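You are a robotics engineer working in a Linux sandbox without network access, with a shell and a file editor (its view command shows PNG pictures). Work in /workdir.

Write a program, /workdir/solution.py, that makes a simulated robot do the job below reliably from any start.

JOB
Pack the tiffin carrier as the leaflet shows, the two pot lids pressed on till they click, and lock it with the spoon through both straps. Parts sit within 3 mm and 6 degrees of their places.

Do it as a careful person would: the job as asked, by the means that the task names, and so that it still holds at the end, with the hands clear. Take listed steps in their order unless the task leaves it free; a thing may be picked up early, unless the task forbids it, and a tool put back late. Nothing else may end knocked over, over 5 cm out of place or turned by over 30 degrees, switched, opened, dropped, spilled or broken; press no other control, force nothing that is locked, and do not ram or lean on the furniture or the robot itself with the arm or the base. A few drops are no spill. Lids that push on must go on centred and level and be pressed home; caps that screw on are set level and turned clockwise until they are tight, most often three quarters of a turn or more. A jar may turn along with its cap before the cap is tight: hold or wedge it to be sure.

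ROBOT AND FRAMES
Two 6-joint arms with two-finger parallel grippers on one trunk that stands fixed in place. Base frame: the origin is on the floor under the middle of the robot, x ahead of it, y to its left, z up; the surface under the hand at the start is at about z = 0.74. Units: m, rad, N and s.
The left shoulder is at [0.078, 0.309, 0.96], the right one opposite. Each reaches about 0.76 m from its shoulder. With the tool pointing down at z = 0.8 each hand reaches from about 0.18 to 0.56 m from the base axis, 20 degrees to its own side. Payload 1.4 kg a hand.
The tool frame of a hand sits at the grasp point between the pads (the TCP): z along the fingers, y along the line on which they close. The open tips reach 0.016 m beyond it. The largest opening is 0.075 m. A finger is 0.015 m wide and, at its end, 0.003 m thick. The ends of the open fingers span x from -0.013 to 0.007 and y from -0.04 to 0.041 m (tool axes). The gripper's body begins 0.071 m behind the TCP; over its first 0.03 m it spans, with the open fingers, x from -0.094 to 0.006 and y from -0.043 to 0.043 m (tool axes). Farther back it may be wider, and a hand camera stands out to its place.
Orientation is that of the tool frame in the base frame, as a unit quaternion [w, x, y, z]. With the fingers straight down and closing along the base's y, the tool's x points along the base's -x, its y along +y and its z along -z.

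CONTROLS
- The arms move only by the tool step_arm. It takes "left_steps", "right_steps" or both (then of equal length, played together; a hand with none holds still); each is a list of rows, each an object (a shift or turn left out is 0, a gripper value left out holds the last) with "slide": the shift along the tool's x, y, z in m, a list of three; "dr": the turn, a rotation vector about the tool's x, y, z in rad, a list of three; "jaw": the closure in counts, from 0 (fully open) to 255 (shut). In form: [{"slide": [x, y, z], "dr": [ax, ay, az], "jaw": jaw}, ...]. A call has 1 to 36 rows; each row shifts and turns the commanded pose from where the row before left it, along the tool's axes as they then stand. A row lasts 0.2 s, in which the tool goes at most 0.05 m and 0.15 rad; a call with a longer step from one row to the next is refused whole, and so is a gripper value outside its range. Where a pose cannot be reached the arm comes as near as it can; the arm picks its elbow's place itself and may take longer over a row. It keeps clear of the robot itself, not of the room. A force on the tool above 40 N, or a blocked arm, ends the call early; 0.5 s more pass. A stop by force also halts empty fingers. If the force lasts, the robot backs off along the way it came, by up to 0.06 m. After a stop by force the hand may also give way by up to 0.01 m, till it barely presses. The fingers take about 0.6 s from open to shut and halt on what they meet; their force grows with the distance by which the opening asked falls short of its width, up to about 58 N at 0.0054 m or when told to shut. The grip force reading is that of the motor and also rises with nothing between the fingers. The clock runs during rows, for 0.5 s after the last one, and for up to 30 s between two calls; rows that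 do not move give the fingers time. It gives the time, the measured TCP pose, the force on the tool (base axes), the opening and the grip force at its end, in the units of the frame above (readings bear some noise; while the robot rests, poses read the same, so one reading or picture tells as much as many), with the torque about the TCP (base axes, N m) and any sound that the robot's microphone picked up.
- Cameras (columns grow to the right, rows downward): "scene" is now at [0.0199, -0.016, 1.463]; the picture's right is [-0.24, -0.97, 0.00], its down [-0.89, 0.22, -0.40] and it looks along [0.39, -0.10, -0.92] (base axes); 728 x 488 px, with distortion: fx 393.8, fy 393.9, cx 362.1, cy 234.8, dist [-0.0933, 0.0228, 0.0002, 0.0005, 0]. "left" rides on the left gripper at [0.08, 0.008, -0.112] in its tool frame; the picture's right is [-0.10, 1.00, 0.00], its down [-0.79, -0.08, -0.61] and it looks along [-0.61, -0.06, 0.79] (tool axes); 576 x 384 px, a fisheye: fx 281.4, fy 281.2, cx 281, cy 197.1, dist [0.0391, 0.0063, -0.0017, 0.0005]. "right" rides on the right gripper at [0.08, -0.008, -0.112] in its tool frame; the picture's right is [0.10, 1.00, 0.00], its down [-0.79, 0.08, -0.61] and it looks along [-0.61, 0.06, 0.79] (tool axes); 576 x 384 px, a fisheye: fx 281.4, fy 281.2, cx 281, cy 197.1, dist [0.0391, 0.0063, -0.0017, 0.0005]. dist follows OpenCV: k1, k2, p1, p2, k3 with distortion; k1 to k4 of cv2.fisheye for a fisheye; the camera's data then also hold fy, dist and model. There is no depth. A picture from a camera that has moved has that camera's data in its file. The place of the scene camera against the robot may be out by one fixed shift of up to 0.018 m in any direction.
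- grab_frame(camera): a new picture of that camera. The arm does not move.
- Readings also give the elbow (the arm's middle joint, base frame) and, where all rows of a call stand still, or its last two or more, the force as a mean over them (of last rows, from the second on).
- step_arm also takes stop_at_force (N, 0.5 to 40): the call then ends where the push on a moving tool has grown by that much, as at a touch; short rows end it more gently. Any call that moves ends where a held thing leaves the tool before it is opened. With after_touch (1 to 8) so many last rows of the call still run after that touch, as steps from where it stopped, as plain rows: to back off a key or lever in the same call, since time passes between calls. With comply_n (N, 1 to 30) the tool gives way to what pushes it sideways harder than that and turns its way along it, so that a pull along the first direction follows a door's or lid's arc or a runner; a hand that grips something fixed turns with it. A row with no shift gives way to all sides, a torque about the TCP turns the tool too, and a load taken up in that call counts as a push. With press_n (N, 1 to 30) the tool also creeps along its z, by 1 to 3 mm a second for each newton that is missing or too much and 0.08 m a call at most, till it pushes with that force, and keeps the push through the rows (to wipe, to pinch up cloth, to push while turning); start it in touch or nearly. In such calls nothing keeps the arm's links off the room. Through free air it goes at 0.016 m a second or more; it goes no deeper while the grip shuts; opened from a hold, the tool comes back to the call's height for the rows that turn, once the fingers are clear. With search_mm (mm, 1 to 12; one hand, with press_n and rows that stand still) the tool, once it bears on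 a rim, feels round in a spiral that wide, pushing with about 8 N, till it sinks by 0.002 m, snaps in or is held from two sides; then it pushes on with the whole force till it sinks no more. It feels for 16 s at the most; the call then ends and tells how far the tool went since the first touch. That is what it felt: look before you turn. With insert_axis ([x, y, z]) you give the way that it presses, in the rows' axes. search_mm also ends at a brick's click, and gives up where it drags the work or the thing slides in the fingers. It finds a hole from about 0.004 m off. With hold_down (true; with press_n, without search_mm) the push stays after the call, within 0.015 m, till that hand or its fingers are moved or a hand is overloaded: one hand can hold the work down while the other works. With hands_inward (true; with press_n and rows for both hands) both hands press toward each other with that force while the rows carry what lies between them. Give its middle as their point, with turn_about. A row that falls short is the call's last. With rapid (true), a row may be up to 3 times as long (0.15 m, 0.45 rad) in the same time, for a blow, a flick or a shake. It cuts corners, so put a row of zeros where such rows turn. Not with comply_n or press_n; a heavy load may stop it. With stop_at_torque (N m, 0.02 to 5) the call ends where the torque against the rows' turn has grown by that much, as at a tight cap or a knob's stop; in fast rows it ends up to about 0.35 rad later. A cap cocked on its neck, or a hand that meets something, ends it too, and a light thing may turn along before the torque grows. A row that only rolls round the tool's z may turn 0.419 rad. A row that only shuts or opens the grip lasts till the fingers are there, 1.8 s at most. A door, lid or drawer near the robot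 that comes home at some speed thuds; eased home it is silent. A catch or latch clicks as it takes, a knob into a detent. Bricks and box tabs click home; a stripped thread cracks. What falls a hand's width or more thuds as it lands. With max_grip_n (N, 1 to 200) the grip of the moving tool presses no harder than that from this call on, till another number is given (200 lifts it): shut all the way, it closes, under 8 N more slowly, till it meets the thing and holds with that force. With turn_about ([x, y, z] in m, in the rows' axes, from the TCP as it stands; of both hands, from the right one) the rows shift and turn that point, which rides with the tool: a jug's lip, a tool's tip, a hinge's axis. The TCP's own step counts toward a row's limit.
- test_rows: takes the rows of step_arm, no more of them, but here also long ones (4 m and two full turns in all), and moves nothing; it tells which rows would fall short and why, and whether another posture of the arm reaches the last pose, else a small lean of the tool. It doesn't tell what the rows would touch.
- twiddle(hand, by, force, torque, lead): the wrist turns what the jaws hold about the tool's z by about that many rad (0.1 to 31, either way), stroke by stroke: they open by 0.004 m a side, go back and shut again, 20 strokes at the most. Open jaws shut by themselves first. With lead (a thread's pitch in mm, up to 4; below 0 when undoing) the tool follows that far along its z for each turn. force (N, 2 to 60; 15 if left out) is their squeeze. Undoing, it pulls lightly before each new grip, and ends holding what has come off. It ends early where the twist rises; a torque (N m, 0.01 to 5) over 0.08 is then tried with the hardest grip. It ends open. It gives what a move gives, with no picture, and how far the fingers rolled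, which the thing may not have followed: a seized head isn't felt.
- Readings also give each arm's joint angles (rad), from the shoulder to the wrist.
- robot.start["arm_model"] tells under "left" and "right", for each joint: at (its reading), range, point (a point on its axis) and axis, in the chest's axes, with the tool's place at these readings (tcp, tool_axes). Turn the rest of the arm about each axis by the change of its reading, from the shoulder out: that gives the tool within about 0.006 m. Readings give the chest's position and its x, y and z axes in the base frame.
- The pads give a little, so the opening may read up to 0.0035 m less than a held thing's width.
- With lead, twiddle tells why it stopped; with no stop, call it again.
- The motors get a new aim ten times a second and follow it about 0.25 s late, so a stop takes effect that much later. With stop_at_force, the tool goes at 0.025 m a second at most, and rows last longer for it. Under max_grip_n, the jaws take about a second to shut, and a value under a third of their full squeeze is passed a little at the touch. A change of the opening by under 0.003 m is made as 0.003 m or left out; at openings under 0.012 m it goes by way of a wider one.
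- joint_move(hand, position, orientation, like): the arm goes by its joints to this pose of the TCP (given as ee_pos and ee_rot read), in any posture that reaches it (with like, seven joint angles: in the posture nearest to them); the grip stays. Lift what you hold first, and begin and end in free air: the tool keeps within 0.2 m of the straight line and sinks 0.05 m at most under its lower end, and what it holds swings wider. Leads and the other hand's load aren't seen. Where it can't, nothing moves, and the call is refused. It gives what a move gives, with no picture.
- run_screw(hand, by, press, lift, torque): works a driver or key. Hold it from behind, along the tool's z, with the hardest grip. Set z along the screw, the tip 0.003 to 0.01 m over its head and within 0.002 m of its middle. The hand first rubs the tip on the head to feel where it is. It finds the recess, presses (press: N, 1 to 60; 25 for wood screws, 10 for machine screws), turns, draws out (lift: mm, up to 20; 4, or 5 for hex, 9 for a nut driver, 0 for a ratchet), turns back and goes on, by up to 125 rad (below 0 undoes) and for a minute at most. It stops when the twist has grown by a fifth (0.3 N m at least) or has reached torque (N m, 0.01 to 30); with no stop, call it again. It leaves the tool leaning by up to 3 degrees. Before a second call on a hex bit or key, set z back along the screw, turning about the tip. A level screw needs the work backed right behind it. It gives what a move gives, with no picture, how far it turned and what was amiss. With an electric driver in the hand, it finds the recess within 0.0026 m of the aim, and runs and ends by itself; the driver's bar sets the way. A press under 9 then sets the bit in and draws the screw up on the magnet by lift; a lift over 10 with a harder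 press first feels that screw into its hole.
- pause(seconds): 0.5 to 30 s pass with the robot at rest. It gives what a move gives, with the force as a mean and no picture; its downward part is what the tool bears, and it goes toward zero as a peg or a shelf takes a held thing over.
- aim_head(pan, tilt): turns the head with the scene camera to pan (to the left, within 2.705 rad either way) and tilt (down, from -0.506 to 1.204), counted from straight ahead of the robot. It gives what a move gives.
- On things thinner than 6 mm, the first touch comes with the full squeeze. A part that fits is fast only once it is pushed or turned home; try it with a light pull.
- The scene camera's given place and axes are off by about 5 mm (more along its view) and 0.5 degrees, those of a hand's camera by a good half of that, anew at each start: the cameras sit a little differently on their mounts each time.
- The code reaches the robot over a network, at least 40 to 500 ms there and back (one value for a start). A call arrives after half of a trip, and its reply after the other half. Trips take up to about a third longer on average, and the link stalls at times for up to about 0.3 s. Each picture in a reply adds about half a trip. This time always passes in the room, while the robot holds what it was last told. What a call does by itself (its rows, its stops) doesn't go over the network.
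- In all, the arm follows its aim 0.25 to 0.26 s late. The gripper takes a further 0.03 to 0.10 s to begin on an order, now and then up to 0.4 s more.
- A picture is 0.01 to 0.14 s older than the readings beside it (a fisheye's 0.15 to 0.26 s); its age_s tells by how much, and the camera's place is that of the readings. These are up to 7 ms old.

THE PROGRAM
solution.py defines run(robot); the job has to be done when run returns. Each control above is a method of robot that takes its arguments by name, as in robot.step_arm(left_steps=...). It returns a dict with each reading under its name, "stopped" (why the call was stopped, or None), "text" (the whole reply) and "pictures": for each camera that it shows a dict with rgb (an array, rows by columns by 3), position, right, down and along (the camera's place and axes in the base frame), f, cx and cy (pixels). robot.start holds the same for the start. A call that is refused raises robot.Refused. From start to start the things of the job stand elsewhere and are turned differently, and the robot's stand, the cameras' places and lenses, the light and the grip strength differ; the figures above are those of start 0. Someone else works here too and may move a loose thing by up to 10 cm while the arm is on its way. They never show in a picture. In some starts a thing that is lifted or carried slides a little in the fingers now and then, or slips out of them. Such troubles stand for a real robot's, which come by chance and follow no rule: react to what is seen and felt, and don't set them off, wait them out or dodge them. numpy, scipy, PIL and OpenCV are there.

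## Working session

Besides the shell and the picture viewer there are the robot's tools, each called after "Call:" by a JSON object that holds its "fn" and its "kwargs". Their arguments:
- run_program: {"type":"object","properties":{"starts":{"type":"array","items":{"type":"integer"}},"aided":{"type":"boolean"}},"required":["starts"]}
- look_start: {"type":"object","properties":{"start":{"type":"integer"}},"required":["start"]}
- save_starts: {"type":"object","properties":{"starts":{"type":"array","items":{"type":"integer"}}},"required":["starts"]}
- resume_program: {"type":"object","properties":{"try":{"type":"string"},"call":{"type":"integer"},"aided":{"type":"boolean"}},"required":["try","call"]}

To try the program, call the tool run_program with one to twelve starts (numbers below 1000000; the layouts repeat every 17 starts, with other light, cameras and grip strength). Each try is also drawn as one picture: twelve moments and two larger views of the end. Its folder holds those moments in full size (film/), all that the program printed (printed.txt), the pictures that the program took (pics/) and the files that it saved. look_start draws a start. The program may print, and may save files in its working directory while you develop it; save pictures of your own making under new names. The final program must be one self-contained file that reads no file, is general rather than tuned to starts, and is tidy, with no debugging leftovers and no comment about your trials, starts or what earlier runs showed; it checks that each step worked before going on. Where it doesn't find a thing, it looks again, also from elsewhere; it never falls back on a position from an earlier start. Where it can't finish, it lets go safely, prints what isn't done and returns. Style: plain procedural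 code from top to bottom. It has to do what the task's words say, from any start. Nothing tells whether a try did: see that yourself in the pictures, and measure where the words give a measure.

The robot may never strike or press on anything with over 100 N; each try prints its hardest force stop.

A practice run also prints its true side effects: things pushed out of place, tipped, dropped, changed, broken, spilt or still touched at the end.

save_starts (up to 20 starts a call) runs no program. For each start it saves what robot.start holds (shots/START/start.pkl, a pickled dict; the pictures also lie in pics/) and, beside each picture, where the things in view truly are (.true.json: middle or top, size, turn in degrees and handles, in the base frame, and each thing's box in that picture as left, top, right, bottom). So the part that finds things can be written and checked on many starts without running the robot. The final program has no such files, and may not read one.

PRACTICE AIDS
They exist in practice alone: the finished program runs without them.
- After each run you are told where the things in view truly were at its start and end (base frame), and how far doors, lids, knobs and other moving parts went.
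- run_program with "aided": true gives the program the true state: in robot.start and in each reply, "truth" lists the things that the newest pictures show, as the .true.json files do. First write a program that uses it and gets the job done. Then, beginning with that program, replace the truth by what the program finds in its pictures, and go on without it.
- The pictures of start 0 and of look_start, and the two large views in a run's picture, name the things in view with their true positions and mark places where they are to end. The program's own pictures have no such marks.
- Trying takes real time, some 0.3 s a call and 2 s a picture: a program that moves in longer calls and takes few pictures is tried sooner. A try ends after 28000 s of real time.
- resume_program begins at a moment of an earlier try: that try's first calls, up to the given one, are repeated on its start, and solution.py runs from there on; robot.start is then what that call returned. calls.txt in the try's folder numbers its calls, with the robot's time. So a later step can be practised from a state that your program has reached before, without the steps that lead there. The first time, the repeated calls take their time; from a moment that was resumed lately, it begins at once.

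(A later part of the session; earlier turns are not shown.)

```bash
cd /workdir && cat src/p1_math.py src/p2_models.py
```

```text
"""Pack a tiffin carrier with two soft arms.

The leaflet's order: frame, rice tier, inner lid, curry tier, inner lid, chapati tier, inner lid,
empty tier, two pots, their lids, top lid, handle, spoon.

One Kalman filter holds the pose of every part and the errors of the arms and cameras; each picture
updates it by fitting the parts' outlines. Grasps and paths are searched against a model of the
hands. Poses are 4x4 matrices in metres; the shapes of parts and hands are given in millimetres.
"""
import itertools

import cv2
import numpy as np
from scipy.sparse.csgraph import dijkstra
from scipy.spatial import ConvexHull
from scipy.spatial.distance import cdist
from scipy.spatial.transform import Rotation

MM = 0.001
DEG = np.pi / 180
TABLE = 0.74
HANDS = ('left', 'right')
SIDE = {'left': 1, 'right': -1}
OTHER = {'left': 'right', 'right': 'left'}
rng = np.random.default_rng(0)


class Trouble(Exception):
    """A step that did not work out."""


# ---------------------------------------------------------------- poses

def shift(x=0.0, y=0.0, z=0.0):
    x, y, z = np.broadcast_arrays(x, y, z)
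    T = np.zeros(x.shape + (4, 4)) + np.eye(4)
    T[..., 0, 3], T[..., 1, 3], T[..., 2, 3] = x, y, z
    return T


def turn(axis, angle):
    i, j = {'x': (1, 2), 'y': (2, 0), 'z': (0, 1)}[axis]
    T = np.zeros(np.shape(angle) + (4, 4)) + np.eye(4)
    T[..., i, i] = T[..., j, j] = np.cos(angle)
    T[..., j, i] = np.sin(angle)
    T[..., i, j] = -np.sin(angle)
    return T


def inverse(T):
    out = np.zeros_like(T)
    out[..., :3, :3] = np.swapaxes(T[..., :3, :3], -1, -2)
    out[..., :3, 3] = -(out[..., :3, :3] @ T[..., :3, 3:])[..., 0]
    out[..., 3, 3] = 1
    return out


def apply(T, points):
    return points @ np.swapaxes(T[..., :3, :3], -1, -2) + T[..., None, :3, 3]


def to_pose(six):
    T = shift(*six[:3])
    T[:3, :3] = cv2.Rodrigues(np.array(six[3:], float))[0]
    return T


def to_six(T):
    return np.concatenate([T[..., :3, 3], Rotation.from_matrix(T[..., :3, :3]).as_rotvec()], -1)


def adjoint(T):
    """Carries a small motion (shift, turn) from the axes of T to the axes that T is given in."""
    A = np.zeros((6, 6))
    A[:3, :3] = A[3:, 3:] = T[:3, :3]
    A[:3, 3:] = np.cross(T[:3, 3], T[:3, :3].T).T
    return A


def heading(T):
    return np.arctan2(T[..., 1, 0], T[..., 0, 0])


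def tilt(T):
    return np.arccos(np.clip(T[..., 2, 2], -1, 1))


def upright(T):
    return shift(*T[:3, 3]) @ turn('z', heading(T))


def wrap(angle, period=2 * np.pi):
    return (angle + period / 2) % period - period / 2


def unit(v):
    return v / (np.linalg.norm(v, axis=-1, keepdims=True) + 1e-12)


def grid(*axes):
    return [g.ravel() for g in np.meshgrid(*axes, indexing='ij')]


# ---------------------------------------------------------------- the arms' geometry

DOWN = np.diag([-1.0, 1.0, -1.0, 1.0])
SHOULDER = {hand: shift(0.06, 0.3 * side, 0.96) for hand, side in SIDE.items()}
UPPER, FORE, CRANK, WRIST = 0.264, np.hypot(0.245, 0.06), np.arctan2(0.06, 0.245), 0.074
TOOL = shift(-0.044, 0, -0.1663) @ DOWN
PINCH = shift(z=0.009)
MOUNT = {'left': to_pose([0.08, 0.008, -0.112, -0.4967, -0.5478, 1.6014]),
         'right': to_pose([0.08, -0.008, -0.112, -0.5337, -0.4841, 1.4151])}
LOWEST = np.array([-2.0, -1.2, CRANK + 0.1, -1.535, 0.035, -2.059])
HIGHEST = np.array([2.0, 2.05, 3.05, 1.535, 3.106, 2.059])
LINK_MASSES = [(1, 1.3, (0, 0, 0.132)), (2, 1.0, (0.13, 0, 0.05)), (3, 0.45, (0, 0, -0.05)),
               (4, 0.35, (0, 0, -0.03)), (5, 0.75, (-0.02, 0, -0.08))]


def links(hand, q):
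    """The frames of the six joints and of the tool, for one or many sets of joint angles."""
    side, square = SIDE[hand], np.pi / 2
    q = np.moveaxis(q, -1, 0)
    steps = [SHOULDER[hand] @ turn('z', -side * q[0]),
             shift(0.02) @ turn('y', q[1]),
             shift(z=UPPER) @ turn('y', q[2] - square),
             shift(0.245, 0, 0.06) @ turn('y', q[3] - square),
             shift(z=-WRIST) @ turn('x', side * (q[4] - square)),
             turn('z', side * q[5]), TOOL]
    return list(itertools.accumulate(steps, np.matmul))


def joint_twists(hand, frames):
    """The motion (shift at the origin, turn) that each joint gives the tool, one row a joint."""
    signs = np.array([-SIDE[hand], 1, 1, 1, SIDE[hand], SIDE[hand]])[:, None]
    axes = signs * np.stack([F[..., :3, i] for F, i in zip(frames, (2, 1, 1, 1, 0, 2))], -2)
    points = np.stack([F[..., :3, 3] for F in frames[:6]], -2)
    return np.concatenate([np.cross(points, axes), axes], -1)


def torques(twists, point, force):
    wrench = np.concatenate([np.broadcast_to(force, point.shape), np.cross(point, force)], -1)
    return (twists @ wrench[..., None])[..., 0]


def own_weight(frames, twists):
    total = 0
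    for link, mass, middle in LINK_MASSES:
        point = apply(frames[link], np.array([middle]))[..., 0, :]
        total = total + torques(twists, point, (0, 0, -9.81 * mass)) * (np.arange(6) <= link)
    return total


def joints_for(hand, T):
    """Joint angles that give the tool's pose; out of reach, the elbow is left straight."""
    side = SIDE[hand]
    wrist = inverse(SHOULDER[hand]) @ T @ inverse(TOOL)
    swing = np.arctan2(wrist[..., 1, 3], wrist[..., 0, 3])
    local = turn('z', -swing) @ wrist
    along = -local[..., :3, 2]
    aside = np.arcsin(np.clip(along[..., 1], -1, 1))
    pitch = np.arctan2(along[..., 0], along[..., 2]) % (2 * np.pi)
    out = local[..., 0, 3] - 0.02 - WRIST * np.sin(pitch)
    up = local[..., 2, 3] - WRIST * np.cos(pitch)
    bend = np.arccos(np.clip((out ** 2 + up ** 2 - UPPER ** 2 - FORE ** 2) / (2 * UPPER * FORE), -1, 1))
    lift = np.arctan2(out, up) - np.arctan2(FORE * np.sin(bend), UPPER + FORE * np.cos(bend))
    roll = heading(turn('x', -aside) @ turn('y', np.pi - pitch) @ local)
    return np.stack([-side * swing, lift, bend + CRANK, pitch - lift - bend - CRANK,
                     np.pi / 2 + side * aside, side * roll], -1)


def joint_room(q):
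    return np.minimum(q - LOWEST, HIGHEST - q).min(-1)


def pointing(yaw, lean):
    """The tool leaning from straight down toward the heading yaw, its closing line level."""
    return turn('z', yaw) @ turn('y', -lean) @ DOWN


# ---------------------------------------------------------------- shapes
# An outline is a list of edge samples, one row each: place, tangent, normal of the face that it
# bounds, the way out of that face, the colour (r, g, b) by which the face exceeds what lies beyond
# it (zeros: unknown), whether it shows only as a silhouette, whether it has to be there, and the
# pixels by which blur moves it outward.

STEEL, DARK, ANY = (1, 0, 0), (-0.45, -0.55, -0.7), (0, 0, 0)
RED, GREEN = (0.8, -0.6, -0.05), (-0.2, 0.82, -0.5)
UP = np.array([0.0, 0.0, 1.0])


def edge(place, tangent, face, outward, colour, silhouette=False, needed=True, blur=0.0):
    columns = [np.broadcast_to(c, place.shape) for c in (place * MM, tangent, face, outward, colour)]
    return np.hstack(columns + [np.tile([silhouette, needed, blur], (len(place), 1))])


def spokes(count):
    angle = (np.arange(count) + 0.5) * 2 * np.pi / count
    return np.c_[np.cos(angle), np.sin(angle), 0 * angle]


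def circle_edge(radius, z, colour, y=0, hole=False, **flags):
    out = spokes(int(np.clip(1.4 * radius, 20, 80)))
    return edge(out * radius + (0, y, z), np.cross(UP, out), UP, -out if hole else out, colour, **flags)


def foot_edge(radius, z, colour, **flags):
    out = spokes(int(np.clip(1.4 * radius, 20, 80)))
    return edge(out * radius + (0, 0, z), np.cross(UP, out), out, -UP, colour, **flags)


def flank_edges(radius, heights, colour, **flags):
    """The two sides of an upright cylinder, wherever it is seen from."""
    out = np.repeat(spokes(36), len(heights), 0)
    place = out * radius + np.tile(heights, 36)[:, None] * UP
    before, after = apply(turn('z', -5 * DEG), out), apply(turn('z', 5 * DEG), out)
    return np.vstack([edge(place, UP, a, b, colour, True, **flags) for a, b in ((before, after), (after, before))])


def line_edge(start, end, count, face, outward, colour, **flags):
    start, end = np.array(start, float), np.array(end, float)
    place = start + (np.arange(count)[:, None] + 0.5) / count * (end - start)
    return edge(place, unit(end - start), face, unit(np.array(outward, float)), colour, **flags)


def polygon_edges(corners, z, colour, gap, **flags):
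    """A level face: corners counter-clockwise for its outline, clockwise for a hole in it."""
    parts = []
    for a, b in zip(corners, corners[1:]):
        count = max(1, round(np.hypot(b[0] - a[0], b[1] - a[1]) / gap))
        parts.append(line_edge((*a, z), (*b, z), count, UP, (b[1] - a[1], a[0] - b[0], 0), colour, **flags))
    return np.vstack(parts)


def moved(edges, T):
    out = edges.copy()
    out[:, :3] = apply(T, edges[:, :3])
    out[:, 3:12] = (edges[:, 3:12].reshape(-1, 3) @ T[:3, :3].T).reshape(-1, 9)
    return out


def both_ends(edges):
    return np.vstack([edges, moved(edges, turn('z', np.pi))])


def both_sides(edges):
    return np.vstack([edges, moved(edges, np.diag([1.0, -1.0, 1.0, 1.0]))])


def ring_points(radius, heights, gap=9):
    out = spokes(max(8, int(2 * np.pi * radius / gap)))
    return np.vstack([out * radius + (0, 0, z) for z in heights]) * MM


def block_points(xs, ys, zs):
    return np.column_stack(grid(xs, ys, zs)) * MM


def tier_shape(empty):
    lug = polygon_edges([(57.5, 9.85), (65.9, 9.85), (65.9, 12.3), (57.5, 12.3)], 48, STEEL, 1.7, needed=False, blur=0.5)
    return dict(edges=[circle_edge(55.75, 50.7, STEEL, blur=0.73), both_ends(both_sides(lug)),
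                       foot_edge(56.1, 5, ANY, needed=False)],
                walls=[(55, 2, 50)], discs=[(55, 3 if empty else 30)], radius=67, height=51,
                points=[ring_points(56, (51, 28), 7), block_points((-65, 65), (-11, 11), (47,))], girth=60,
                hold=(0, 55.2, 42), around=range(-60, 61, 12), facings=(0, 180), thickness=2, spare=9,
                mass=0.15 if empty else 0.3, period=np.pi)


def frame_shape():
    strap = []
    for x, face in ((62, (1, 0, 0)), (59, (-1, 0, 0))):
        side = line_edge((x, 8, 15), (x, 8, 218), 24, face, (0, 1, 0), ANY, silhouette=True, needed=False)
        flat = line_edge((x, 8, 15), (x, 8, 218), 24, (0, 1, 0), face, ANY, silhouette=True, needed=False)
        bevel = line_edge((x, 8, 220), (x, 2.5, 228), 3, face, (0, 0.82, 0.57), ANY, silhouette=True, needed=False)
        strap += [both_ends(both_sides(part)) for part in (side, flat, bevel)]
    heights = np.r_[np.arange(12, 222, 11), 225]
    return dict(edges=[circle_edge(61.8, 3.3, STEEL, blur=0.23)] + strap, discs=[(56, 8)], radius=62, height=228,
                boxes=[((59.3, -7.5, 3), (61.7, 7.5, 221)), ((-61.7, -7.5, 3), (-59.3, 7.5, 221))],
                points=[ring_points(60, (6,)), block_points((-60.5, 60.5), (-8, 8), heights)],
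                girth=62, hold=(60.5, 0, 185), facings=(90, -90), thickness=3, spare=9, mass=0.25, period=np.pi)


def inner_lid_shape():
    return dict(edges=[circle_edge(52.2, 2.4, STEEL, blur=-0.15), circle_edge(8.9, 13.1, DARK, silhouette=True, blur=-0.35),
                       flank_edges(8.9, (5, 8.5, 12), DARK, blur=-0.15), foot_edge(9.1, 2, DARK, blur=-0.1)],
                walls=[(7.3, 2, 14.5)], discs=[(51, 1.5), (7.3, 14.5)], radius=52, height=15,
                points=[ring_points(50, (2,), 20), ring_points(8, (14,))],
                girth=52, hold=(0, 0, 12), thickness=18, spare=8, mass=0.04)


def top_lid_shape():
    return dict(edges=[circle_edge(56.1, 8.7, STEEL, blur=0.1), circle_edge(19.2, 20.3, ANY, needed=False),
                       flank_edges(19.2, (13, 17), ANY, needed=False)],
                walls=[(18.8, 9, 20.5)], discs=[(56, 8), (18.8, 20.5)], radius=57, height=21,
                points=[ring_points(56, (9,), 15), ring_points(19.5, (21,))],
                girth=57, hold=(0, 0, 18.5), thickness=38, spare=7, mass=0.08)


def cup_shape(radius, height, colour, hold, mass):
    return dict(edges=[circle_edge(radius, height - 0.6, colour, silhouette=True, blur=-0.15),
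                       flank_edges(radius, np.linspace(2, height - 2, height // 4 + 1), colour, blur=-0.2),
                       foot_edge(radius, 0, colour, needed=False, blur=-0.5)],
                walls=[(radius - 0.7, 0.5, height - 0.5)], discs=[(radius - 0.7, height - 0.5)],
                radius=radius, height=height, points=[ring_points(radius, (height,), 7), block_points([0], [0], [height])],
                girth=radius, hold=(0, 0, hold), thickness=2 * radius, spare=5, mass=mass, grip=22)


def handle_shape():
    lying = shift(z=41 * MM) @ turn('y', np.pi / 2)
    plate = polygon_edges([(0, -15), (69, -15), (69, 15), (0, 15)], 3.4, STEEL, 5, blur=0.1)
    slot = polygon_edges([(57.7, -9), (57.7, 9), (63.2, 9), (63.2, -9), (57.7, -9)], 3.3, STEEL, 5, needed=False)
    return dict(edges=[both_ends(plate), both_ends(slot),
                       moved(flank_edges(7.5, np.linspace(-30, 30, 9), DARK, needed=False), lying),
                       both_ends(moved(circle_edge(7.5, 35, DARK, needed=False), lying))],
                boxes=[((-68, -14, 0), (68, 14, 2.3)), ((-34, -5, 37), (34, 5, 47))], radius=71, height=49,
                points=[block_points(np.linspace(-69, 69, 11), (-15, 15), (3,)),
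                        block_points(np.linspace(-35, 35, 7), (-5, 5), (47,))],
                girth=18, hold=(0, 0, 39), rolls=range(-24, 25, 12), thickness=15, spare=8, mass=0.08, period=np.pi)


def spoon_shape():
    angle = np.linspace(-160, 160, 25) * DEG
    bowl = list(zip(71.5 + 21 * np.cos(angle), 14 * np.sin(angle)))
    shaft = [(50, 4), (-85, 4), (-92.5, 2), (-92.5, -2), (-85, -4), (50, -4)]
    return dict(edges=[polygon_edges(bowl, 6, STEEL, 5, blur=0.1), polygon_edges(shaft, 6, STEEL, 4, blur=0.3)],
                boxes=[((-90, -3, 4), (55, 3, 5.3)), ((57, -9, 3), (86, 9, 5.3))], radius=93, height=6,
                points=[block_points(np.linspace(-92, 92, 15), (0,), (6,)), block_points((71,), (-14, 14), (6,))],
                girth=14, hold=(71.5, 0, 2), facings=(0, 180), rolls=range(-16, 17, 8), thickness=28, spare=7, mass=0.025, period=2 * np.pi,
                raised=13, nose=-90)


def finger_edges(hand):
    """The outline of the open fingers, as the hand's own camera sees it."""
    outer_path = [(7, 11), (7, -11), (7, -16), (7, -34), (7, -51), (7, -54), (7, -60)]
    inner_path = [(-9, 12), (-14, 7), (-20, 0), (-34, -15), (-48, -26)]
    parts = []
    for side, (outer, inner, tip) in zip((SIDE[hand], -SIDE[hand]), FINGER_OUTLINE):
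        for path, ys, outward in ((outer_path, outer, side), (inner_path, inner, -side)):
            corners = [np.array((x, side * y, z)) for (x, z), y in zip(path, ys)]
            parts += [line_edge(a, b, int(abs(a[2] - b[2]) / 3), (1, 0, 0), (0, outward, 0), DARK)
                      for a, b in zip(corners, corners[1:])]
        parts.append(line_edge((5, side * 39, tip), (5, side * 37.5, tip), 2, (1, 0, 0), UP, DARK))
    return np.vstack(parts)


FINGER_OUTLINE = [((40.4, 44.2, 45.7, 53.4, 60.2, 60.3, 60.4), (37.9, 38.0, 38.0, 39.0, 40.4), 16.3),
                  ((40.3, 44.2, 45.8, 53.4, 60.5, 62.0, 62.2), (38.1, 38.1, 38.2, 39.3, 41.1), 16.3)]
TIERS = ('rice tier', 'curry tier', 'chapati tier', 'empty tier')
INNER_LIDS = ('inner lid 1', 'inner lid 2', 'inner lid 3')
SHAPES = {'frame': frame_shape(), 'top lid': top_lid_shape(), 'handle': handle_shape(), 'spoon': spoon_shape(),
          'red pot': cup_shape(20.3, 26, RED, 22, 0.035), 'green pot': cup_shape(20.3, 26, GREEN, 22, 0.035),
          'red lid': cup_shape(22.85, 11, RED, 10, 0.006), 'green lid': cup_shape(22.85, 11, GREEN, 10, 0.006),
          **{name: tier_shape(name == 'empty tier') for name in TIERS},
          **{name: inner_lid_shape() for name in INNER_LIDS}}
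SHAPES = {name: dict(shape, edges=np.vstack(shape['edges']), points=np.vstack(shape['points']))
          for name, shape in SHAPES.items()}


def convex(corners):
    """A convex piece: its bounding planes, and points along its edges."""
    corners = np.array(corners, float)
    planes = np.unique(ConvexHull(corners).equations.round(6), axis=0)
    between = np.array([a + (b - a) * f for a, b in itertools.combinations(corners, 2) for f in (0.33, 0.67)])
    return dict(planes=planes, corners=corners, outline=np.vstack([corners, between]))


def finger_pieces(side):
    sections = [(16, -6, 2.5), (-12, -31, 7), (-30, -53, 15), (-45, -92, 22), (-68, -96, 27)]
    return [convex([(x * MM, side * y * MM, z * MM) for z, back, thick in pair for x in (back, 7) for y in (0, thick)])
            for pair in zip(sections, sections[1:])]


FINGERS = {side: finger_pieces(side) for side in (1, -1)}
PALM = convex(block_points((-96, 7), (-43, 43), (-84, -60)))


def hand_pieces(width):
    """The convex pieces of a gripper, each with its shift along the closing line."""
    return [(PALM, 0.0)] + [(piece, side * width / 2) for side in FINGERS for piece in FINGERS[side]]


def arm_rods(hand, frames):
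    """The rest of an arm as rods with round ends: their starts, their ends and their radii."""
    eye = 8 * SIDE[hand]
    rods = [(1, (0, 0, 0), (0, 0, 264), 45), (2, (0, 0, 0), (40, 0, 55), 45), (2, (40, 0, 55), (245, 0, 60), 38),
            (3, (0, 0, 0), (62, 0, -74), 36), (3, (45, 0, -74), (68, 0, -74), 41),
            (6, (-44, 0, -90), (-44, 0, -180), 30), (6, (-82, 0, -88), (-60, 0, -88), 19),
            (6, (-15, 0, -118), (80, eye, -118), 5), (6, (87, eye, -118), (88, eye, -118), 18)]
    ends = np.stack([apply(frames[link], np.array([a, b]) * MM) for link, a, b, _ in rods], -3)
    return ends[..., 0, :], ends[..., 1, :], np.array([rod[3] for rod in rods]) * MM
```

```bash
cd /workdir && cat src/p3_filter.py
```

```text
# ---------------------------------------------------------------- what is known, and how well
# The filter's state: for each arm the error of its base, its joints' offsets, their bending under
# weight, their present play and the error of its camera's mount; the scene camera's error; and
# for each part a correction of its pose on whatever carries it (table, hand or frame).

BLOCKS = [(hand, item) for hand in SIDE for item in ('base', 'offset', 'bend', 'play', 'mount')] + ['scene', *SHAPES]
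AT = {key: slice(6 * i, 6 * i + 6) for i, key in enumerate(BLOCKS)}
SIZE = 6 * len(BLOCKS)
BENDING = np.array([0, 0.1, 0.2, 1, 1, 1])
PLAY = np.array([3, 2, 2, 3.5, 4, 4]) * 1e-3
belief, arms, things = {}, {}, {}


def spread(sideways, up, tilt_deg, yaw_deg):
    return np.array([sideways * MM, sideways * MM, up * MM, tilt_deg * DEG, tilt_deg * DEG, yaw_deg * DEG])


def forget(key, sigma):
    belief['x'][AT[key]] = 0
    belief['P'][AT[key], :] = belief['P'][:, AT[key]] = 0
    doubt(key, sigma)


def doubt(key, sigma):
    belief['P'][AT[key], AT[key]] += np.diag(np.ones(6) * np.square(sigma))


def begin_belief():
    belief.update(x=np.zeros(SIZE), P=np.zeros((SIZE, SIZE)))
    things.clear()
    for hand in SIDE:
        doubt((hand, 'base'), spread(7, 5, 1.2, 1.2))
        doubt((hand, 'offset'), np.array([15, 20, 20, 35, 35, 35]) * 1e-3)
        doubt((hand, 'bend'), 0.012)
        belief['x'][AT[hand, 'bend']] = 0.01
        doubt((hand, 'play'), PLAY)
        doubt((hand, 'mount'), spread(1.7, 3.7, 0.27, 0.27))
    doubt('scene', spread(11, 13, 0.6, 0.6))


def loosen_play(hand, travel):
    """Joints that have moved may now lie anywhere in their play."""
    at, keep = AT[hand, 'play'], 0.99 * np.exp(-np.abs(travel) / 0.03)
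    belief['x'][at] *= keep
    belief['P'][at, :] *= keep[:, None]
    belief['P'][:, at] *= keep
    doubt((hand, 'play'), PLAY * np.sqrt(1 - keep ** 2))


def set_thing(name, carrier, T, sigma):
    """Enters a part at the pose T on its carrier: 'table', a hand, or another part."""
    things[name] = dict(carrier=carrier, pose=T)
    forget(name, sigma)


def set_turned(name, T):
    """Gives a part new axes, at the pose T in its old ones."""
    at, back = AT[name], adjoint(inverse(T))
    things[name]['pose'] = things[name]['pose'] @ to_pose(belief['x'][at]) @ T
    belief['x'][at] = 0
    belief['P'][at, :] = back @ belief['P'][at, :]
    belief['P'][:, at] = belief['P'][:, at] @ back.T
    for thing in things.values():
        if thing['carrier'] == name:
            thing['pose'] = inverse(T) @ thing['pose']


def base_error(hand):
    return SHOULDER[hand] @ to_pose(belief['x'][AT[hand, 'base']]) @ inverse(SHOULDER[hand])


def load_torques(hand, frames, twists):
    """The joint torques of what the hand carries and of the push that it exerts."""
    point = apply(frames[6], arms[hand]['load_at'][None])[..., 0, :]
    return torques(twists, point, arms[hand]['load'])


def joint_errors(hand, q):
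    """True minus read joint angles, and the torques that bend the joints."""
    frames = links(hand, q)
    twists = joint_twists(hand, frames)
    bending = BENDING * (own_weight(frames, twists) + load_torques(hand, frames, twists))
    x = belief['x']
    return x[AT[hand, 'offset']] + x[AT[hand, 'play']] + x[AT[hand, 'bend']] * bending, bending


def readings_for(hand, T):
    """The joint readings at which the tool truly has the pose T."""
    q = joints_for(hand, inverse(base_error(hand)) @ T)
    return q - joint_errors(hand, q)[0]


def true_links(hand, q):
    base = base_error(hand)
    return [base @ F for F in links(hand, q + joint_errors(hand, q)[0])]


def located(name):
    """The pose of a hand, a part or the table, and how it moves with the filter's state."""
    J = np.zeros((6, SIZE))
    if name == 'table':
        return shift(z=TABLE), J
    if name in SIDE:
        frames = true_links(name, arms[name]['q'])
        twists = joint_twists(name, frames).T
        J[:, AT[name, 'base']] = adjoint(SHOULDER[name])
        J[:, AT[name, 'offset']] = J[:, AT[name, 'play']] = twists
        J[:, AT[name, 'bend']] = twists * joint_errors(name, arms[name]['q'])[1]
        return frames[6], J
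    return carried(located(things[name]['carrier']), things[name]['pose'], name)


def carried(carrier, pose, key):
    T = carrier[0] @ pose @ to_pose(belief['x'][AT[key]])
    J = carrier[1].copy()
    J[:, AT[key]] += adjoint(T)
    return T, J


def pose_of(name):
    return located(name)[0]


def relative(name, reference):
    return inverse(pose_of(reference)) @ pose_of(name)


def uncertainty(name, reference):
    """Standard deviations of a part's pose against another, in the part's own axes."""
    T, J = located(name)
    J = adjoint(inverse(T)) @ (J - located(reference)[1])
    return np.sqrt(np.abs(np.diag(J @ belief['P'] @ J.T)))


def lay_flat(name):
    """Tells the filter that a part stands level on the table."""
    T, J = located(name)
    J = (adjoint(inverse(T)) @ J)[2:5]
    level = shift(z=TABLE + SHAPES[name].get('raised', 0) * MM - T[2, 3]) @ upright(T)
    gain = belief['P'] @ J.T @ np.linalg.inv(J @ belief['P'] @ J.T + np.diag(spread(0, 0.2, 0.1, 0)[2:5] ** 2))
    belief['x'] += gain @ to_six(inverse(T) @ level)[2:5]
    belief['P'] -= gain @ J @ belief['P']


# ---------------------------------------------------------------- pictures

def prepare(picture, camera):
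    picture = dict(picture, camera=camera)
    picture['image'] = cv2.GaussianBlur(picture['rgb'].astype(np.float32), (0, 0), 0.8)
    picture['given'] = shift(*picture['position'])
    axes = np.column_stack([picture['right'], picture['down'], picture['along']])
    picture['given'][:3, :3] = Rotation.from_matrix(axes).as_matrix()
    return picture


def camera_located(picture):
    if picture['camera'] == 'scene':
        return carried((np.eye(4), np.zeros((6, SIZE))), picture['given'], 'scene')
    hand = picture['camera']
    return carried(located(hand), MOUNT[hand], (hand, 'mount'))


def project(picture, X):
    k = picture['dist']
    if picture['model'] == 'fisheye':
        r = np.hypot(X[..., 0], X[..., 1]) + 1e-12
        t = np.arctan2(r, X[..., 2])
        scale = t * np.polyval([k[3], k[2], k[1], k[0], 1], np.minimum(t * t, 2.5)) / r
        x, y = X[..., 0] * scale, X[..., 1] * scale
    else:
        a, b = np.moveaxis(X[..., :2] / np.maximum(X[..., 2:], 1e-3), -1, 0)
        r2 = a * a + b * b
        scale = np.polyval([k[4], k[1], k[0], 1], r2)
        x = a * scale + 2 * k[2] * a * b + k[3] * (r2 + 2 * a * a)
        y = b * scale + k[2] * (r2 + 2 * b * b) + 2 * k[3] * a * b
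    return np.stack([picture['f'] * x + picture['cx'], picture['fy'] * y + picture['cy']], -1)


def sample(image, uv):
    return cv2.remap(image, np.clip(uv, -9, 9999).astype(np.float32), None, cv2.INTER_LINEAR)


def open_view(picture):
    """Pixels that show the room: inside the lens's circle and clear of the camera's own hand."""
    rows, columns = picture['rgb'].shape[:2]
    clear = np.zeros((rows, columns), np.uint8)
    clear[3:-3, 3:-3] = 1
    hand = picture['camera']
    if hand in SIDE:
        v, u = np.indices(clear.shape)
        clear[np.hypot(u - picture['cx'], v - picture['cy']) > 1.06 * picture['f']] = 0
        if picture.get('fingers'):
            return clear
        eye = inverse(MOUNT[hand] @ to_pose(belief['x'][AT[hand, 'mount']]))
        for piece, aside in hand_pieces(arms[hand]['width']):
            uv = project(picture, apply(eye @ shift(y=aside), piece['outline']))
            cv2.fillConvexPoly(clear, cv2.convexHull(uv.round().astype(np.int32)), 0)
    return cv2.erode(clear, np.ones((5, 5), np.uint8))


def crosses_convex(planes, start, ends):
    """Which of the lines from start to the ends pass through a convex piece."""
    a, b = planes[:, :3] @ start + planes[:, 3], ends @ planes[:, :3].T + planes[:, 3]
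    at = a / (a - b + 1e-12)
    enters = np.where(a > 0, np.where(b > 0, 2, at), 0).max(1)
    leaves = np.where((a <= 0) & (b > 0), at, 1).min(1)
    return enters < leaves


def crosses_shape(shape, start, ends):
    start, ends = start / MM, ends / MM
    way, hit = ends - start, np.zeros(len(ends), bool)
    for radius, z in shape.get('discs', ()):
        t = (z - start[2]) / (way[:, 2] + 1e-9)
        hit |= (t > 0) & (t < 1) & (np.linalg.norm(start[:2] + t[:, None] * way[:, :2], axis=1) < radius)
    for radius, low, high in shape.get('walls', ()):
        a, b = (way[:, :2] ** 2).sum(1) + 1e-9, way[:, :2] @ start[:2]
        root = b * b - a * (start[:2] @ start[:2] - radius ** 2)
        for t in (-b + np.sqrt(np.abs(root)) * np.array([[-1], [1]])) / a:
            z = start[2] + t * way[:, 2]
            hit |= (root > 0) & (t > 0) & (t < 1) & (z > low) & (z < high)
    for low, high in shape.get('boxes', ()):
        hit |= crosses_convex(np.c_[np.vstack([-np.eye(3), np.eye(3)]), np.r_[low, np.negative(high)]], start, ends)
    return hit


def rod_distance(points, starts, ends):
    """Distances from points (..., n, 3) to rods (..., m, 3), as (..., n, m)."""
    way = (ends - starts)[..., None, :, :]
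    to = points[..., :, None, :] - starts[..., None, :, :]
    t = np.clip((to * way).sum(-1) / ((way * way).sum(-1) + 1e-12), 0, 1)
    return np.linalg.norm(to - t[..., None] * way, axis=-1)


def blockers(camera):
    """Everything that can stand in a camera's view, with its present pose."""
    parts = {name: inverse(pose_of(name)) for name in things}
    hands = [(hand, true_links(hand, arms[hand]['q'])) for hand in SIDE if hand != camera]
    return parts, hands


def hidden(points, eye, in_view):
    ends = points + unit(eye - points) * 1.5 * MM
    hit = np.zeros(len(points), bool)
    middle = points.mean(0, keepdims=True)
    extent = np.linalg.norm(points - middle, axis=1).max()
    for name, back in in_view[0].items():
        shape, local = SHAPES[name], apply(back, np.vstack([eye, middle]))
        if rod_distance(UP[None] * shape['height'] * MM / 2, local[:1], local[1:]) < extent + 0.14:
            hit |= crosses_shape(shape, local[0], apply(back, ends))
    for hand, frames in in_view[1]:
        for piece, aside in hand_pieces(arms[hand]['width']):
            back = inverse(frames[6] @ shift(y=aside))
            hit |= crosses_convex(piece['planes'] - (0, 0, 0, 2 * MM), apply(back, eye[None])[0], apply(back, ends))
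        starts, stops, radii = arm_rods(hand, frames)
        balls = (starts + np.linspace(0, 1, 8)[:, None, None] * (stops - starts)).reshape(-1, 3)
        hit |= (rod_distance(balls, eye[None], ends) < np.tile(radii, 8)[:, None] + 3 * MM).any(0)
    return hit


def facing(edges, T):
    """The edge samples that a camera can see on a lone part whose pose in it is T."""
    view = unit(inverse(T)[:3, 3] - edges[:, :3])
    return ((edges[:, 6:9] * view).sum(1) > 0) & ((edges[:, 15] == 0) | ((edges[:, 9:12] * view).sum(1) <= 0))


def in_picture(picture, edges, T):
    """Pixels and outward normals of edge samples, and their shift by a small motion of the part."""
    X = apply(T, edges[:, :3])
    uv = project(picture, X)
    slope = np.stack([project(picture, X + 1e-5 * axis) - uv for axis in np.eye(3)], -1) / 1e-5
    tangent, outward = [(slope @ (edges[:, i:i + 3] @ T[:3, :3].T)[..., None])[..., 0] for i in (3, 9)]
    normal = unit(tangent[:, ::-1] * (1, -1))
    normal *= np.where((normal * outward).sum(1) < 0, -1, 1)[:, None]
    along = (normal[:, None] @ slope)[:, 0]
    return uv + normal * edges[:, 17:18], normal, np.hstack([along, np.cross(X, along)]), slope


def visible_edges(picture, edges, T, eye, in_view):
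    edges = edges[facing(edges, T)]
    X = apply(T, edges[:, :3])
    edges = edges[(X[:, 2] > 0.02) & (sample(picture['clear'], project(picture, X)[None])[0] > 0)] if len(X) else edges
    if len(edges) and in_view:
        edges = edges[~hidden(apply(eye @ T, edges[:, :3]), eye[:3, 3], in_view)]
    return against_background(edges, eye @ T, eye[:3, 3]) if in_view else edges


def against_background(edges, T, eye):
    """Steel is known to be brighter than the table only; before wall or leaflet any contrast counts."""
    ray = apply(T, edges[:, :3]) - eye
    behind = eye + ray * ((TABLE - eye[2]) / np.minimum(ray[:, 2], -1e-6))[:, None]
    off_table = (behind[:, 0] > 0.62) | (behind[:, 0] < STAND_FRONT) | (behind[:, 1] < -0.75)
    silhouette = ((edges[:, 9:12] @ T[:3, :3].T) * ray).sum(1) > 0
    edges = edges.copy()
    edges[off_table & silhouette & (edges[:, 12] == 1), 12] = 0
    return edges


def contrast(picture, edges, uv, normal, half):
    """The step in colour across each edge sample, at the pixels uv (samples, places, 2)."""
    across = half * normal.reshape(len(uv), -1, 2)
    step = sample(picture['image'], uv - across) - sample(picture['image'], uv + across)
    colour = edges[:, None, 12:15]
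    return np.where(colour.any(-1), (step * colour).sum(-1), np.linalg.norm(step, axis=-1) * 0.7)


def best_shifts(picture, edges, uv, normal, scatter):
    """The few shifts in the picture, within the expected scatter, that suit an outline best."""
    reach = np.clip(3.5 * np.sqrt(np.diag(scatter)), 2, 50)
    stride = 1.0 if reach.max() < 15 else 1.5
    us, vs = [np.arange(-int(r / stride), int(r / stride) + 1) * stride for r in reach]
    shifts = np.column_stack(grid(us, vs))
    few = slice(None, None, len(edges) // 70 + 1)
    steps = contrast(picture, edges[few], uv[few, None] + shifts, normal[few], 1.5)
    weight = np.where(edges[few, 16], 1, 0.4)
    score = weight @ np.tanh(steps / 20) / weight.sum()
    score -= 0.01 * ((shifts @ np.linalg.inv(scatter + np.eye(2))) * shifts).sum(1)
    score = score.reshape(len(us), len(vs)).astype(np.float32)
    peaks = np.flatnonzero(score >= cv2.dilate(score, np.ones((5, 5), np.uint8)))
    return shifts[peaks[np.argsort(-score.ravel()[peaks])[:3]]]


def edge_offsets(picture, edges, uv, normal, reach):
    """How far along its normal each sample's edge is found, and how clearly (0 to 1)."""
    offsets = np.arange(-reach - 0.5, reach + 0.6, 0.5)
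    steps = contrast(picture, edges, uv[:, None] + normal[:, None] * offsets[:, None], normal, 0.6)
    middle = steps[:, 1:-1]
    peaks = np.where((middle >= steps[:, :-2]) & (middle >= steps[:, 2:]), middle, 0)
    best = np.argmax(np.sqrt(np.maximum(peaks, 0)) * np.exp(-0.7 * (offsets[1:-1] / reach) ** 2), 1)
    rows = np.arange(len(edges))
    a, b, c = steps[rows, best], steps[rows, best + 1], steps[rows, best + 2]
    place = offsets[best + 1] + 0.5 * np.clip(0.5 * (a - c) / (a - 2 * b + c - 1e-9), -0.5, 0.5)
    return place, np.clip((peaks[rows, best] - 2.5) / 4, 0, 1)


def fit_outline(picture, edges, T, prior, motion, reaches):
    """Refines the small motion that lays an outline on its edges; prior is its covariance."""
    for reach in reaches:
        uv, normal, J, _ = in_picture(picture, edges, to_pose(motion) @ T)
        offset, clarity = edge_offsets(picture, edges, uv, normal, reach)
        # blur widens or shifts a whole outline a little: three nuisance terms allow for that
        nuisance = np.c_[0.3 * np.ones(len(uv)), 0.12 * normal]
        A, wanted, residual = np.hstack([J, nuisance]), offset + J @ motion, offset
        covariance = np.eye(9)
        covariance[:6, :6] = prior
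        for scale in (0.6 * reach, 0.35 * reach, 0.3 * reach):
            weight = clarity / (1 + (residual / scale) ** 2) ** 2 / 0.45 ** 2
            H, b = A.T @ (A * weight[:, None]), A.T @ (weight * wanted)
            pull = np.linalg.solve(np.eye(9) + H @ covariance, b)
            residual = wanted - A @ covariance @ pull
        motion = (covariance @ pull)[:6]
    through = H[:6, 6:] @ np.linalg.inv(H[6:, 6:] + np.eye(3))
    found = clarity * (np.abs(residual) < 0.8)
    needed = edges[:, 16] if edges[:, 16].sum() >= 10 else np.ones(len(edges))
    return dict(motion=motion, H=H[:6, :6] - through @ H[6:, :6], pull=pull[:6], surprise=pull[:6] @ motion,
                found=found.sum(), share=found @ needed / needed.sum(), edges=edges, residual=residual, hits=found)


def match(picture, edges, where, in_view):
    """Looks for an outline near where the filter expects it; None if too little of it is in view."""
    eye, eye_slope = camera_located(picture)
    T = inverse(eye) @ where[0]
    J = adjoint(inverse(eye)) @ (where[1] - eye_slope)
    prior = J @ belief['P'] @ J.T
    seen = visible_edges(picture, edges, T, eye, in_view)
    if len(seen) < 14:
        return None
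    uv, normal, normal_slope, slope = in_picture(picture, seen, T)
    X = apply(T, seen[:, :3])
    drift = np.concatenate([slope, np.cross(X[:, None], slope)], -1).mean(0)
    scatter = drift @ prior @ drift.T
    wobble = np.sqrt(((normal_slope @ prior) * normal_slope).sum(1).max())
    starts, reaches = [np.zeros(6)], (2.5, 2, 1.5)
    if wobble > 1.0:
        gain = prior @ drift.T @ np.linalg.inv(scatter + 0.1 * np.eye(2))
        starts += [gain @ step for step in best_shifts(picture, seen, uv, normal, scatter)]
        reaches = (6, 4, 3, 2) if wobble > 3 else (3, 2)
    fits = [fit_outline(picture, seen, T, prior, start, reaches) for start in starts]
    fit = max(fits, key=lambda f: f['found'] * (1 - 0.005 * f['surprise']))
    if wobble > 1.0:
        seen = visible_edges(picture, edges, to_pose(fit['motion']) @ T, eye, None)
        if len(seen) and in_view:
            seen = against_background(seen[~hidden(apply(eye @ T, seen[:, :3]), eye[:3, 3], in_view)], eye @ T, eye[:3, 3])
        if len(seen) < 14:
            return None
        fit = fit_outline(picture, seen, T, prior, fit['motion'], (2, 1.5))
    return dict(fit, J=J, prior=prior, pose=to_pose(fit['motion']) @ T)


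def refit(picture, name, pose, sigma, in_view):
    """Fits a part's outline from a guess at its pose in the room, whatever the filter holds of it."""
    eye = camera_located(picture)[0]
    T = inverse(eye) @ pose
    prior = adjoint(T) @ np.diag(sigma ** 2) @ adjoint(T).T
    others = ({other: entry for other, entry in in_view[0].items() if other != name}, in_view[1])
    others[0][name] = inverse(pose)
    seen = visible_edges(picture, SHAPES[name]['edges'], T, eye, others)
    if len(seen) < 14:
        return dict(found=0, share=0)
    fit = fit_outline(picture, seen, T, prior, np.zeros(6), (4, 3, 2, 1.5))
    return dict(fit, pose=to_pose(fit['motion']) @ T, place=eye @ to_pose(fit['motion']) @ T)


def likeliest(picture, name, poses, edges, count):
    """Of many poses of a part in the room, the few distinct ones whose edges meet the most contrast."""
    Ts = inverse(camera_located(picture)[0]) @ poses
    uv, ahead, out = [np.swapaxes(project(picture, apply(Ts, edges[:, :3] + step)), 0, 1)
                      for step in (0, 1e-4 * edges[:, 3:6], 1e-4 * edges[:, 9:12])]
    normal = unit((ahead - uv)[..., ::-1] * (1, -1))
    normal *= np.sign((normal * (out - uv)).sum(-1, keepdims=True))
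    score = (np.tanh(contrast(picture, edges, uv, normal, 1.5) / 20) * sample(picture['clear'], uv)).sum(0)
    chosen = []
    for _ in range(count):
        chosen.append(np.argmax(score))
        score[np.linalg.norm(uv - uv[:, chosen[-1:]], axis=-1).mean(0) < 4] = -np.inf
    return poses[chosen]


def after_slip(picture, name, in_view):
    """The best fit of a held part, had it slid or swung between the fingers."""
    hand, T = pose_of(things[name]['carrier']) @ PINCH, pose_of(name)
    along, up, swing = grid(np.linspace(-1, 1, 17), np.linspace(-1, 1, 9), np.linspace(-1, 1, 7))
    slid = shift(0.012 * along * (name not in TIERS), 0, 0.008 * up) @ turn('y', 12 * DEG * swing)
    poses = hand @ slid @ inverse(hand) @ T @ turn('z', 16 * DEG * along * (name in TIERS))
    eye = camera_located(picture)[0]
    seen = visible_edges(picture, SHAPES[name]['edges'], inverse(eye) @ T, eye, in_view)
    guesses = likeliest(picture, name, poses, seen, 3) if len(seen) >= 14 else []
    return max((refit(picture, name, guess, spread(2, 2, 2, 3), in_view) for guess in guesses),
               key=lambda fit: fit['found'], default=dict(found=0))


def absorb(fit):
    spill = belief['P'] @ fit['J'].T
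    belief['x'] += spill @ fit['pull']
    P = belief['P'] - spill @ np.linalg.solve(np.eye(6) + fit['H'] @ fit['prior'], fit['H']) @ spill.T
    belief['P'] = (P + P.T) / 2


def convincing(fit):
    return fit is not None and fit['share'] > 0.55 and fit['found'] > 12 and fit['surprise'] < 30


def study(picture):
    """Updates the filter from a picture; tells for each part in view whether it was found."""
    picture['clear'] = open_view(picture)
    eye = camera_located(picture)[0]

    def prominence(name):
        X = apply(inverse(eye) @ pose_of(name), np.zeros((1, 3)))[0]
        return min(SHAPES[name]['radius'], 57) / np.linalg.norm(X) / (1 + 500 * uncertainty(name, 'table')[2])

    verdict, in_view = {}, blockers(picture['camera'])
    for name in sorted((name for name in things if not things[name].get('covered')), key=prominence, reverse=True):
        fit = match(picture, SHAPES[name]['edges'], located(name), in_view)
        hand = things[name]['carrier']
        if hand == picture['camera'] and fit is not None:
            other = after_slip(picture, name, in_view)
            if other['found'] > 1.08 * fit['found'] + 4 and other['share'] > 0.55:
                note_slip(name, fit, other)
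                set_thing(name, hand, inverse(pose_of(hand)) @ other['place'], spread(1.5, 1.5, 1.5, 1.5))
                in_view = blockers(hand)
                fit = match(picture, SHAPES[name]['edges'], located(name), in_view)
        if fit is not None:
            verdict[name] = dict(fit, good=convincing(fit))
            if verdict[name]['good']:
                absorb(fit)
                in_view = blockers(picture['camera']) if fit['surprise'] > 1 else in_view
    return verdict


def study_fingers(picture):
    """Finds how a camera sits on its hand, from the outline of the open fingers."""
    hand = picture['camera']
    picture['clear'] = open_view(dict(picture, fingers=True))
    fit = match(picture, finger_edges(hand), located(hand), None)
    if convincing(fit):
        absorb(fit)
    return fit


def note_slip(name, fit, other):
    print('   SLIP', name, round(fit['found']), round(other['found']), (to_six(inverse(pose_of(name)) @ other['place']) * (1e3, 1e3, 1e3, 57, 57, 57)).round(1))
```

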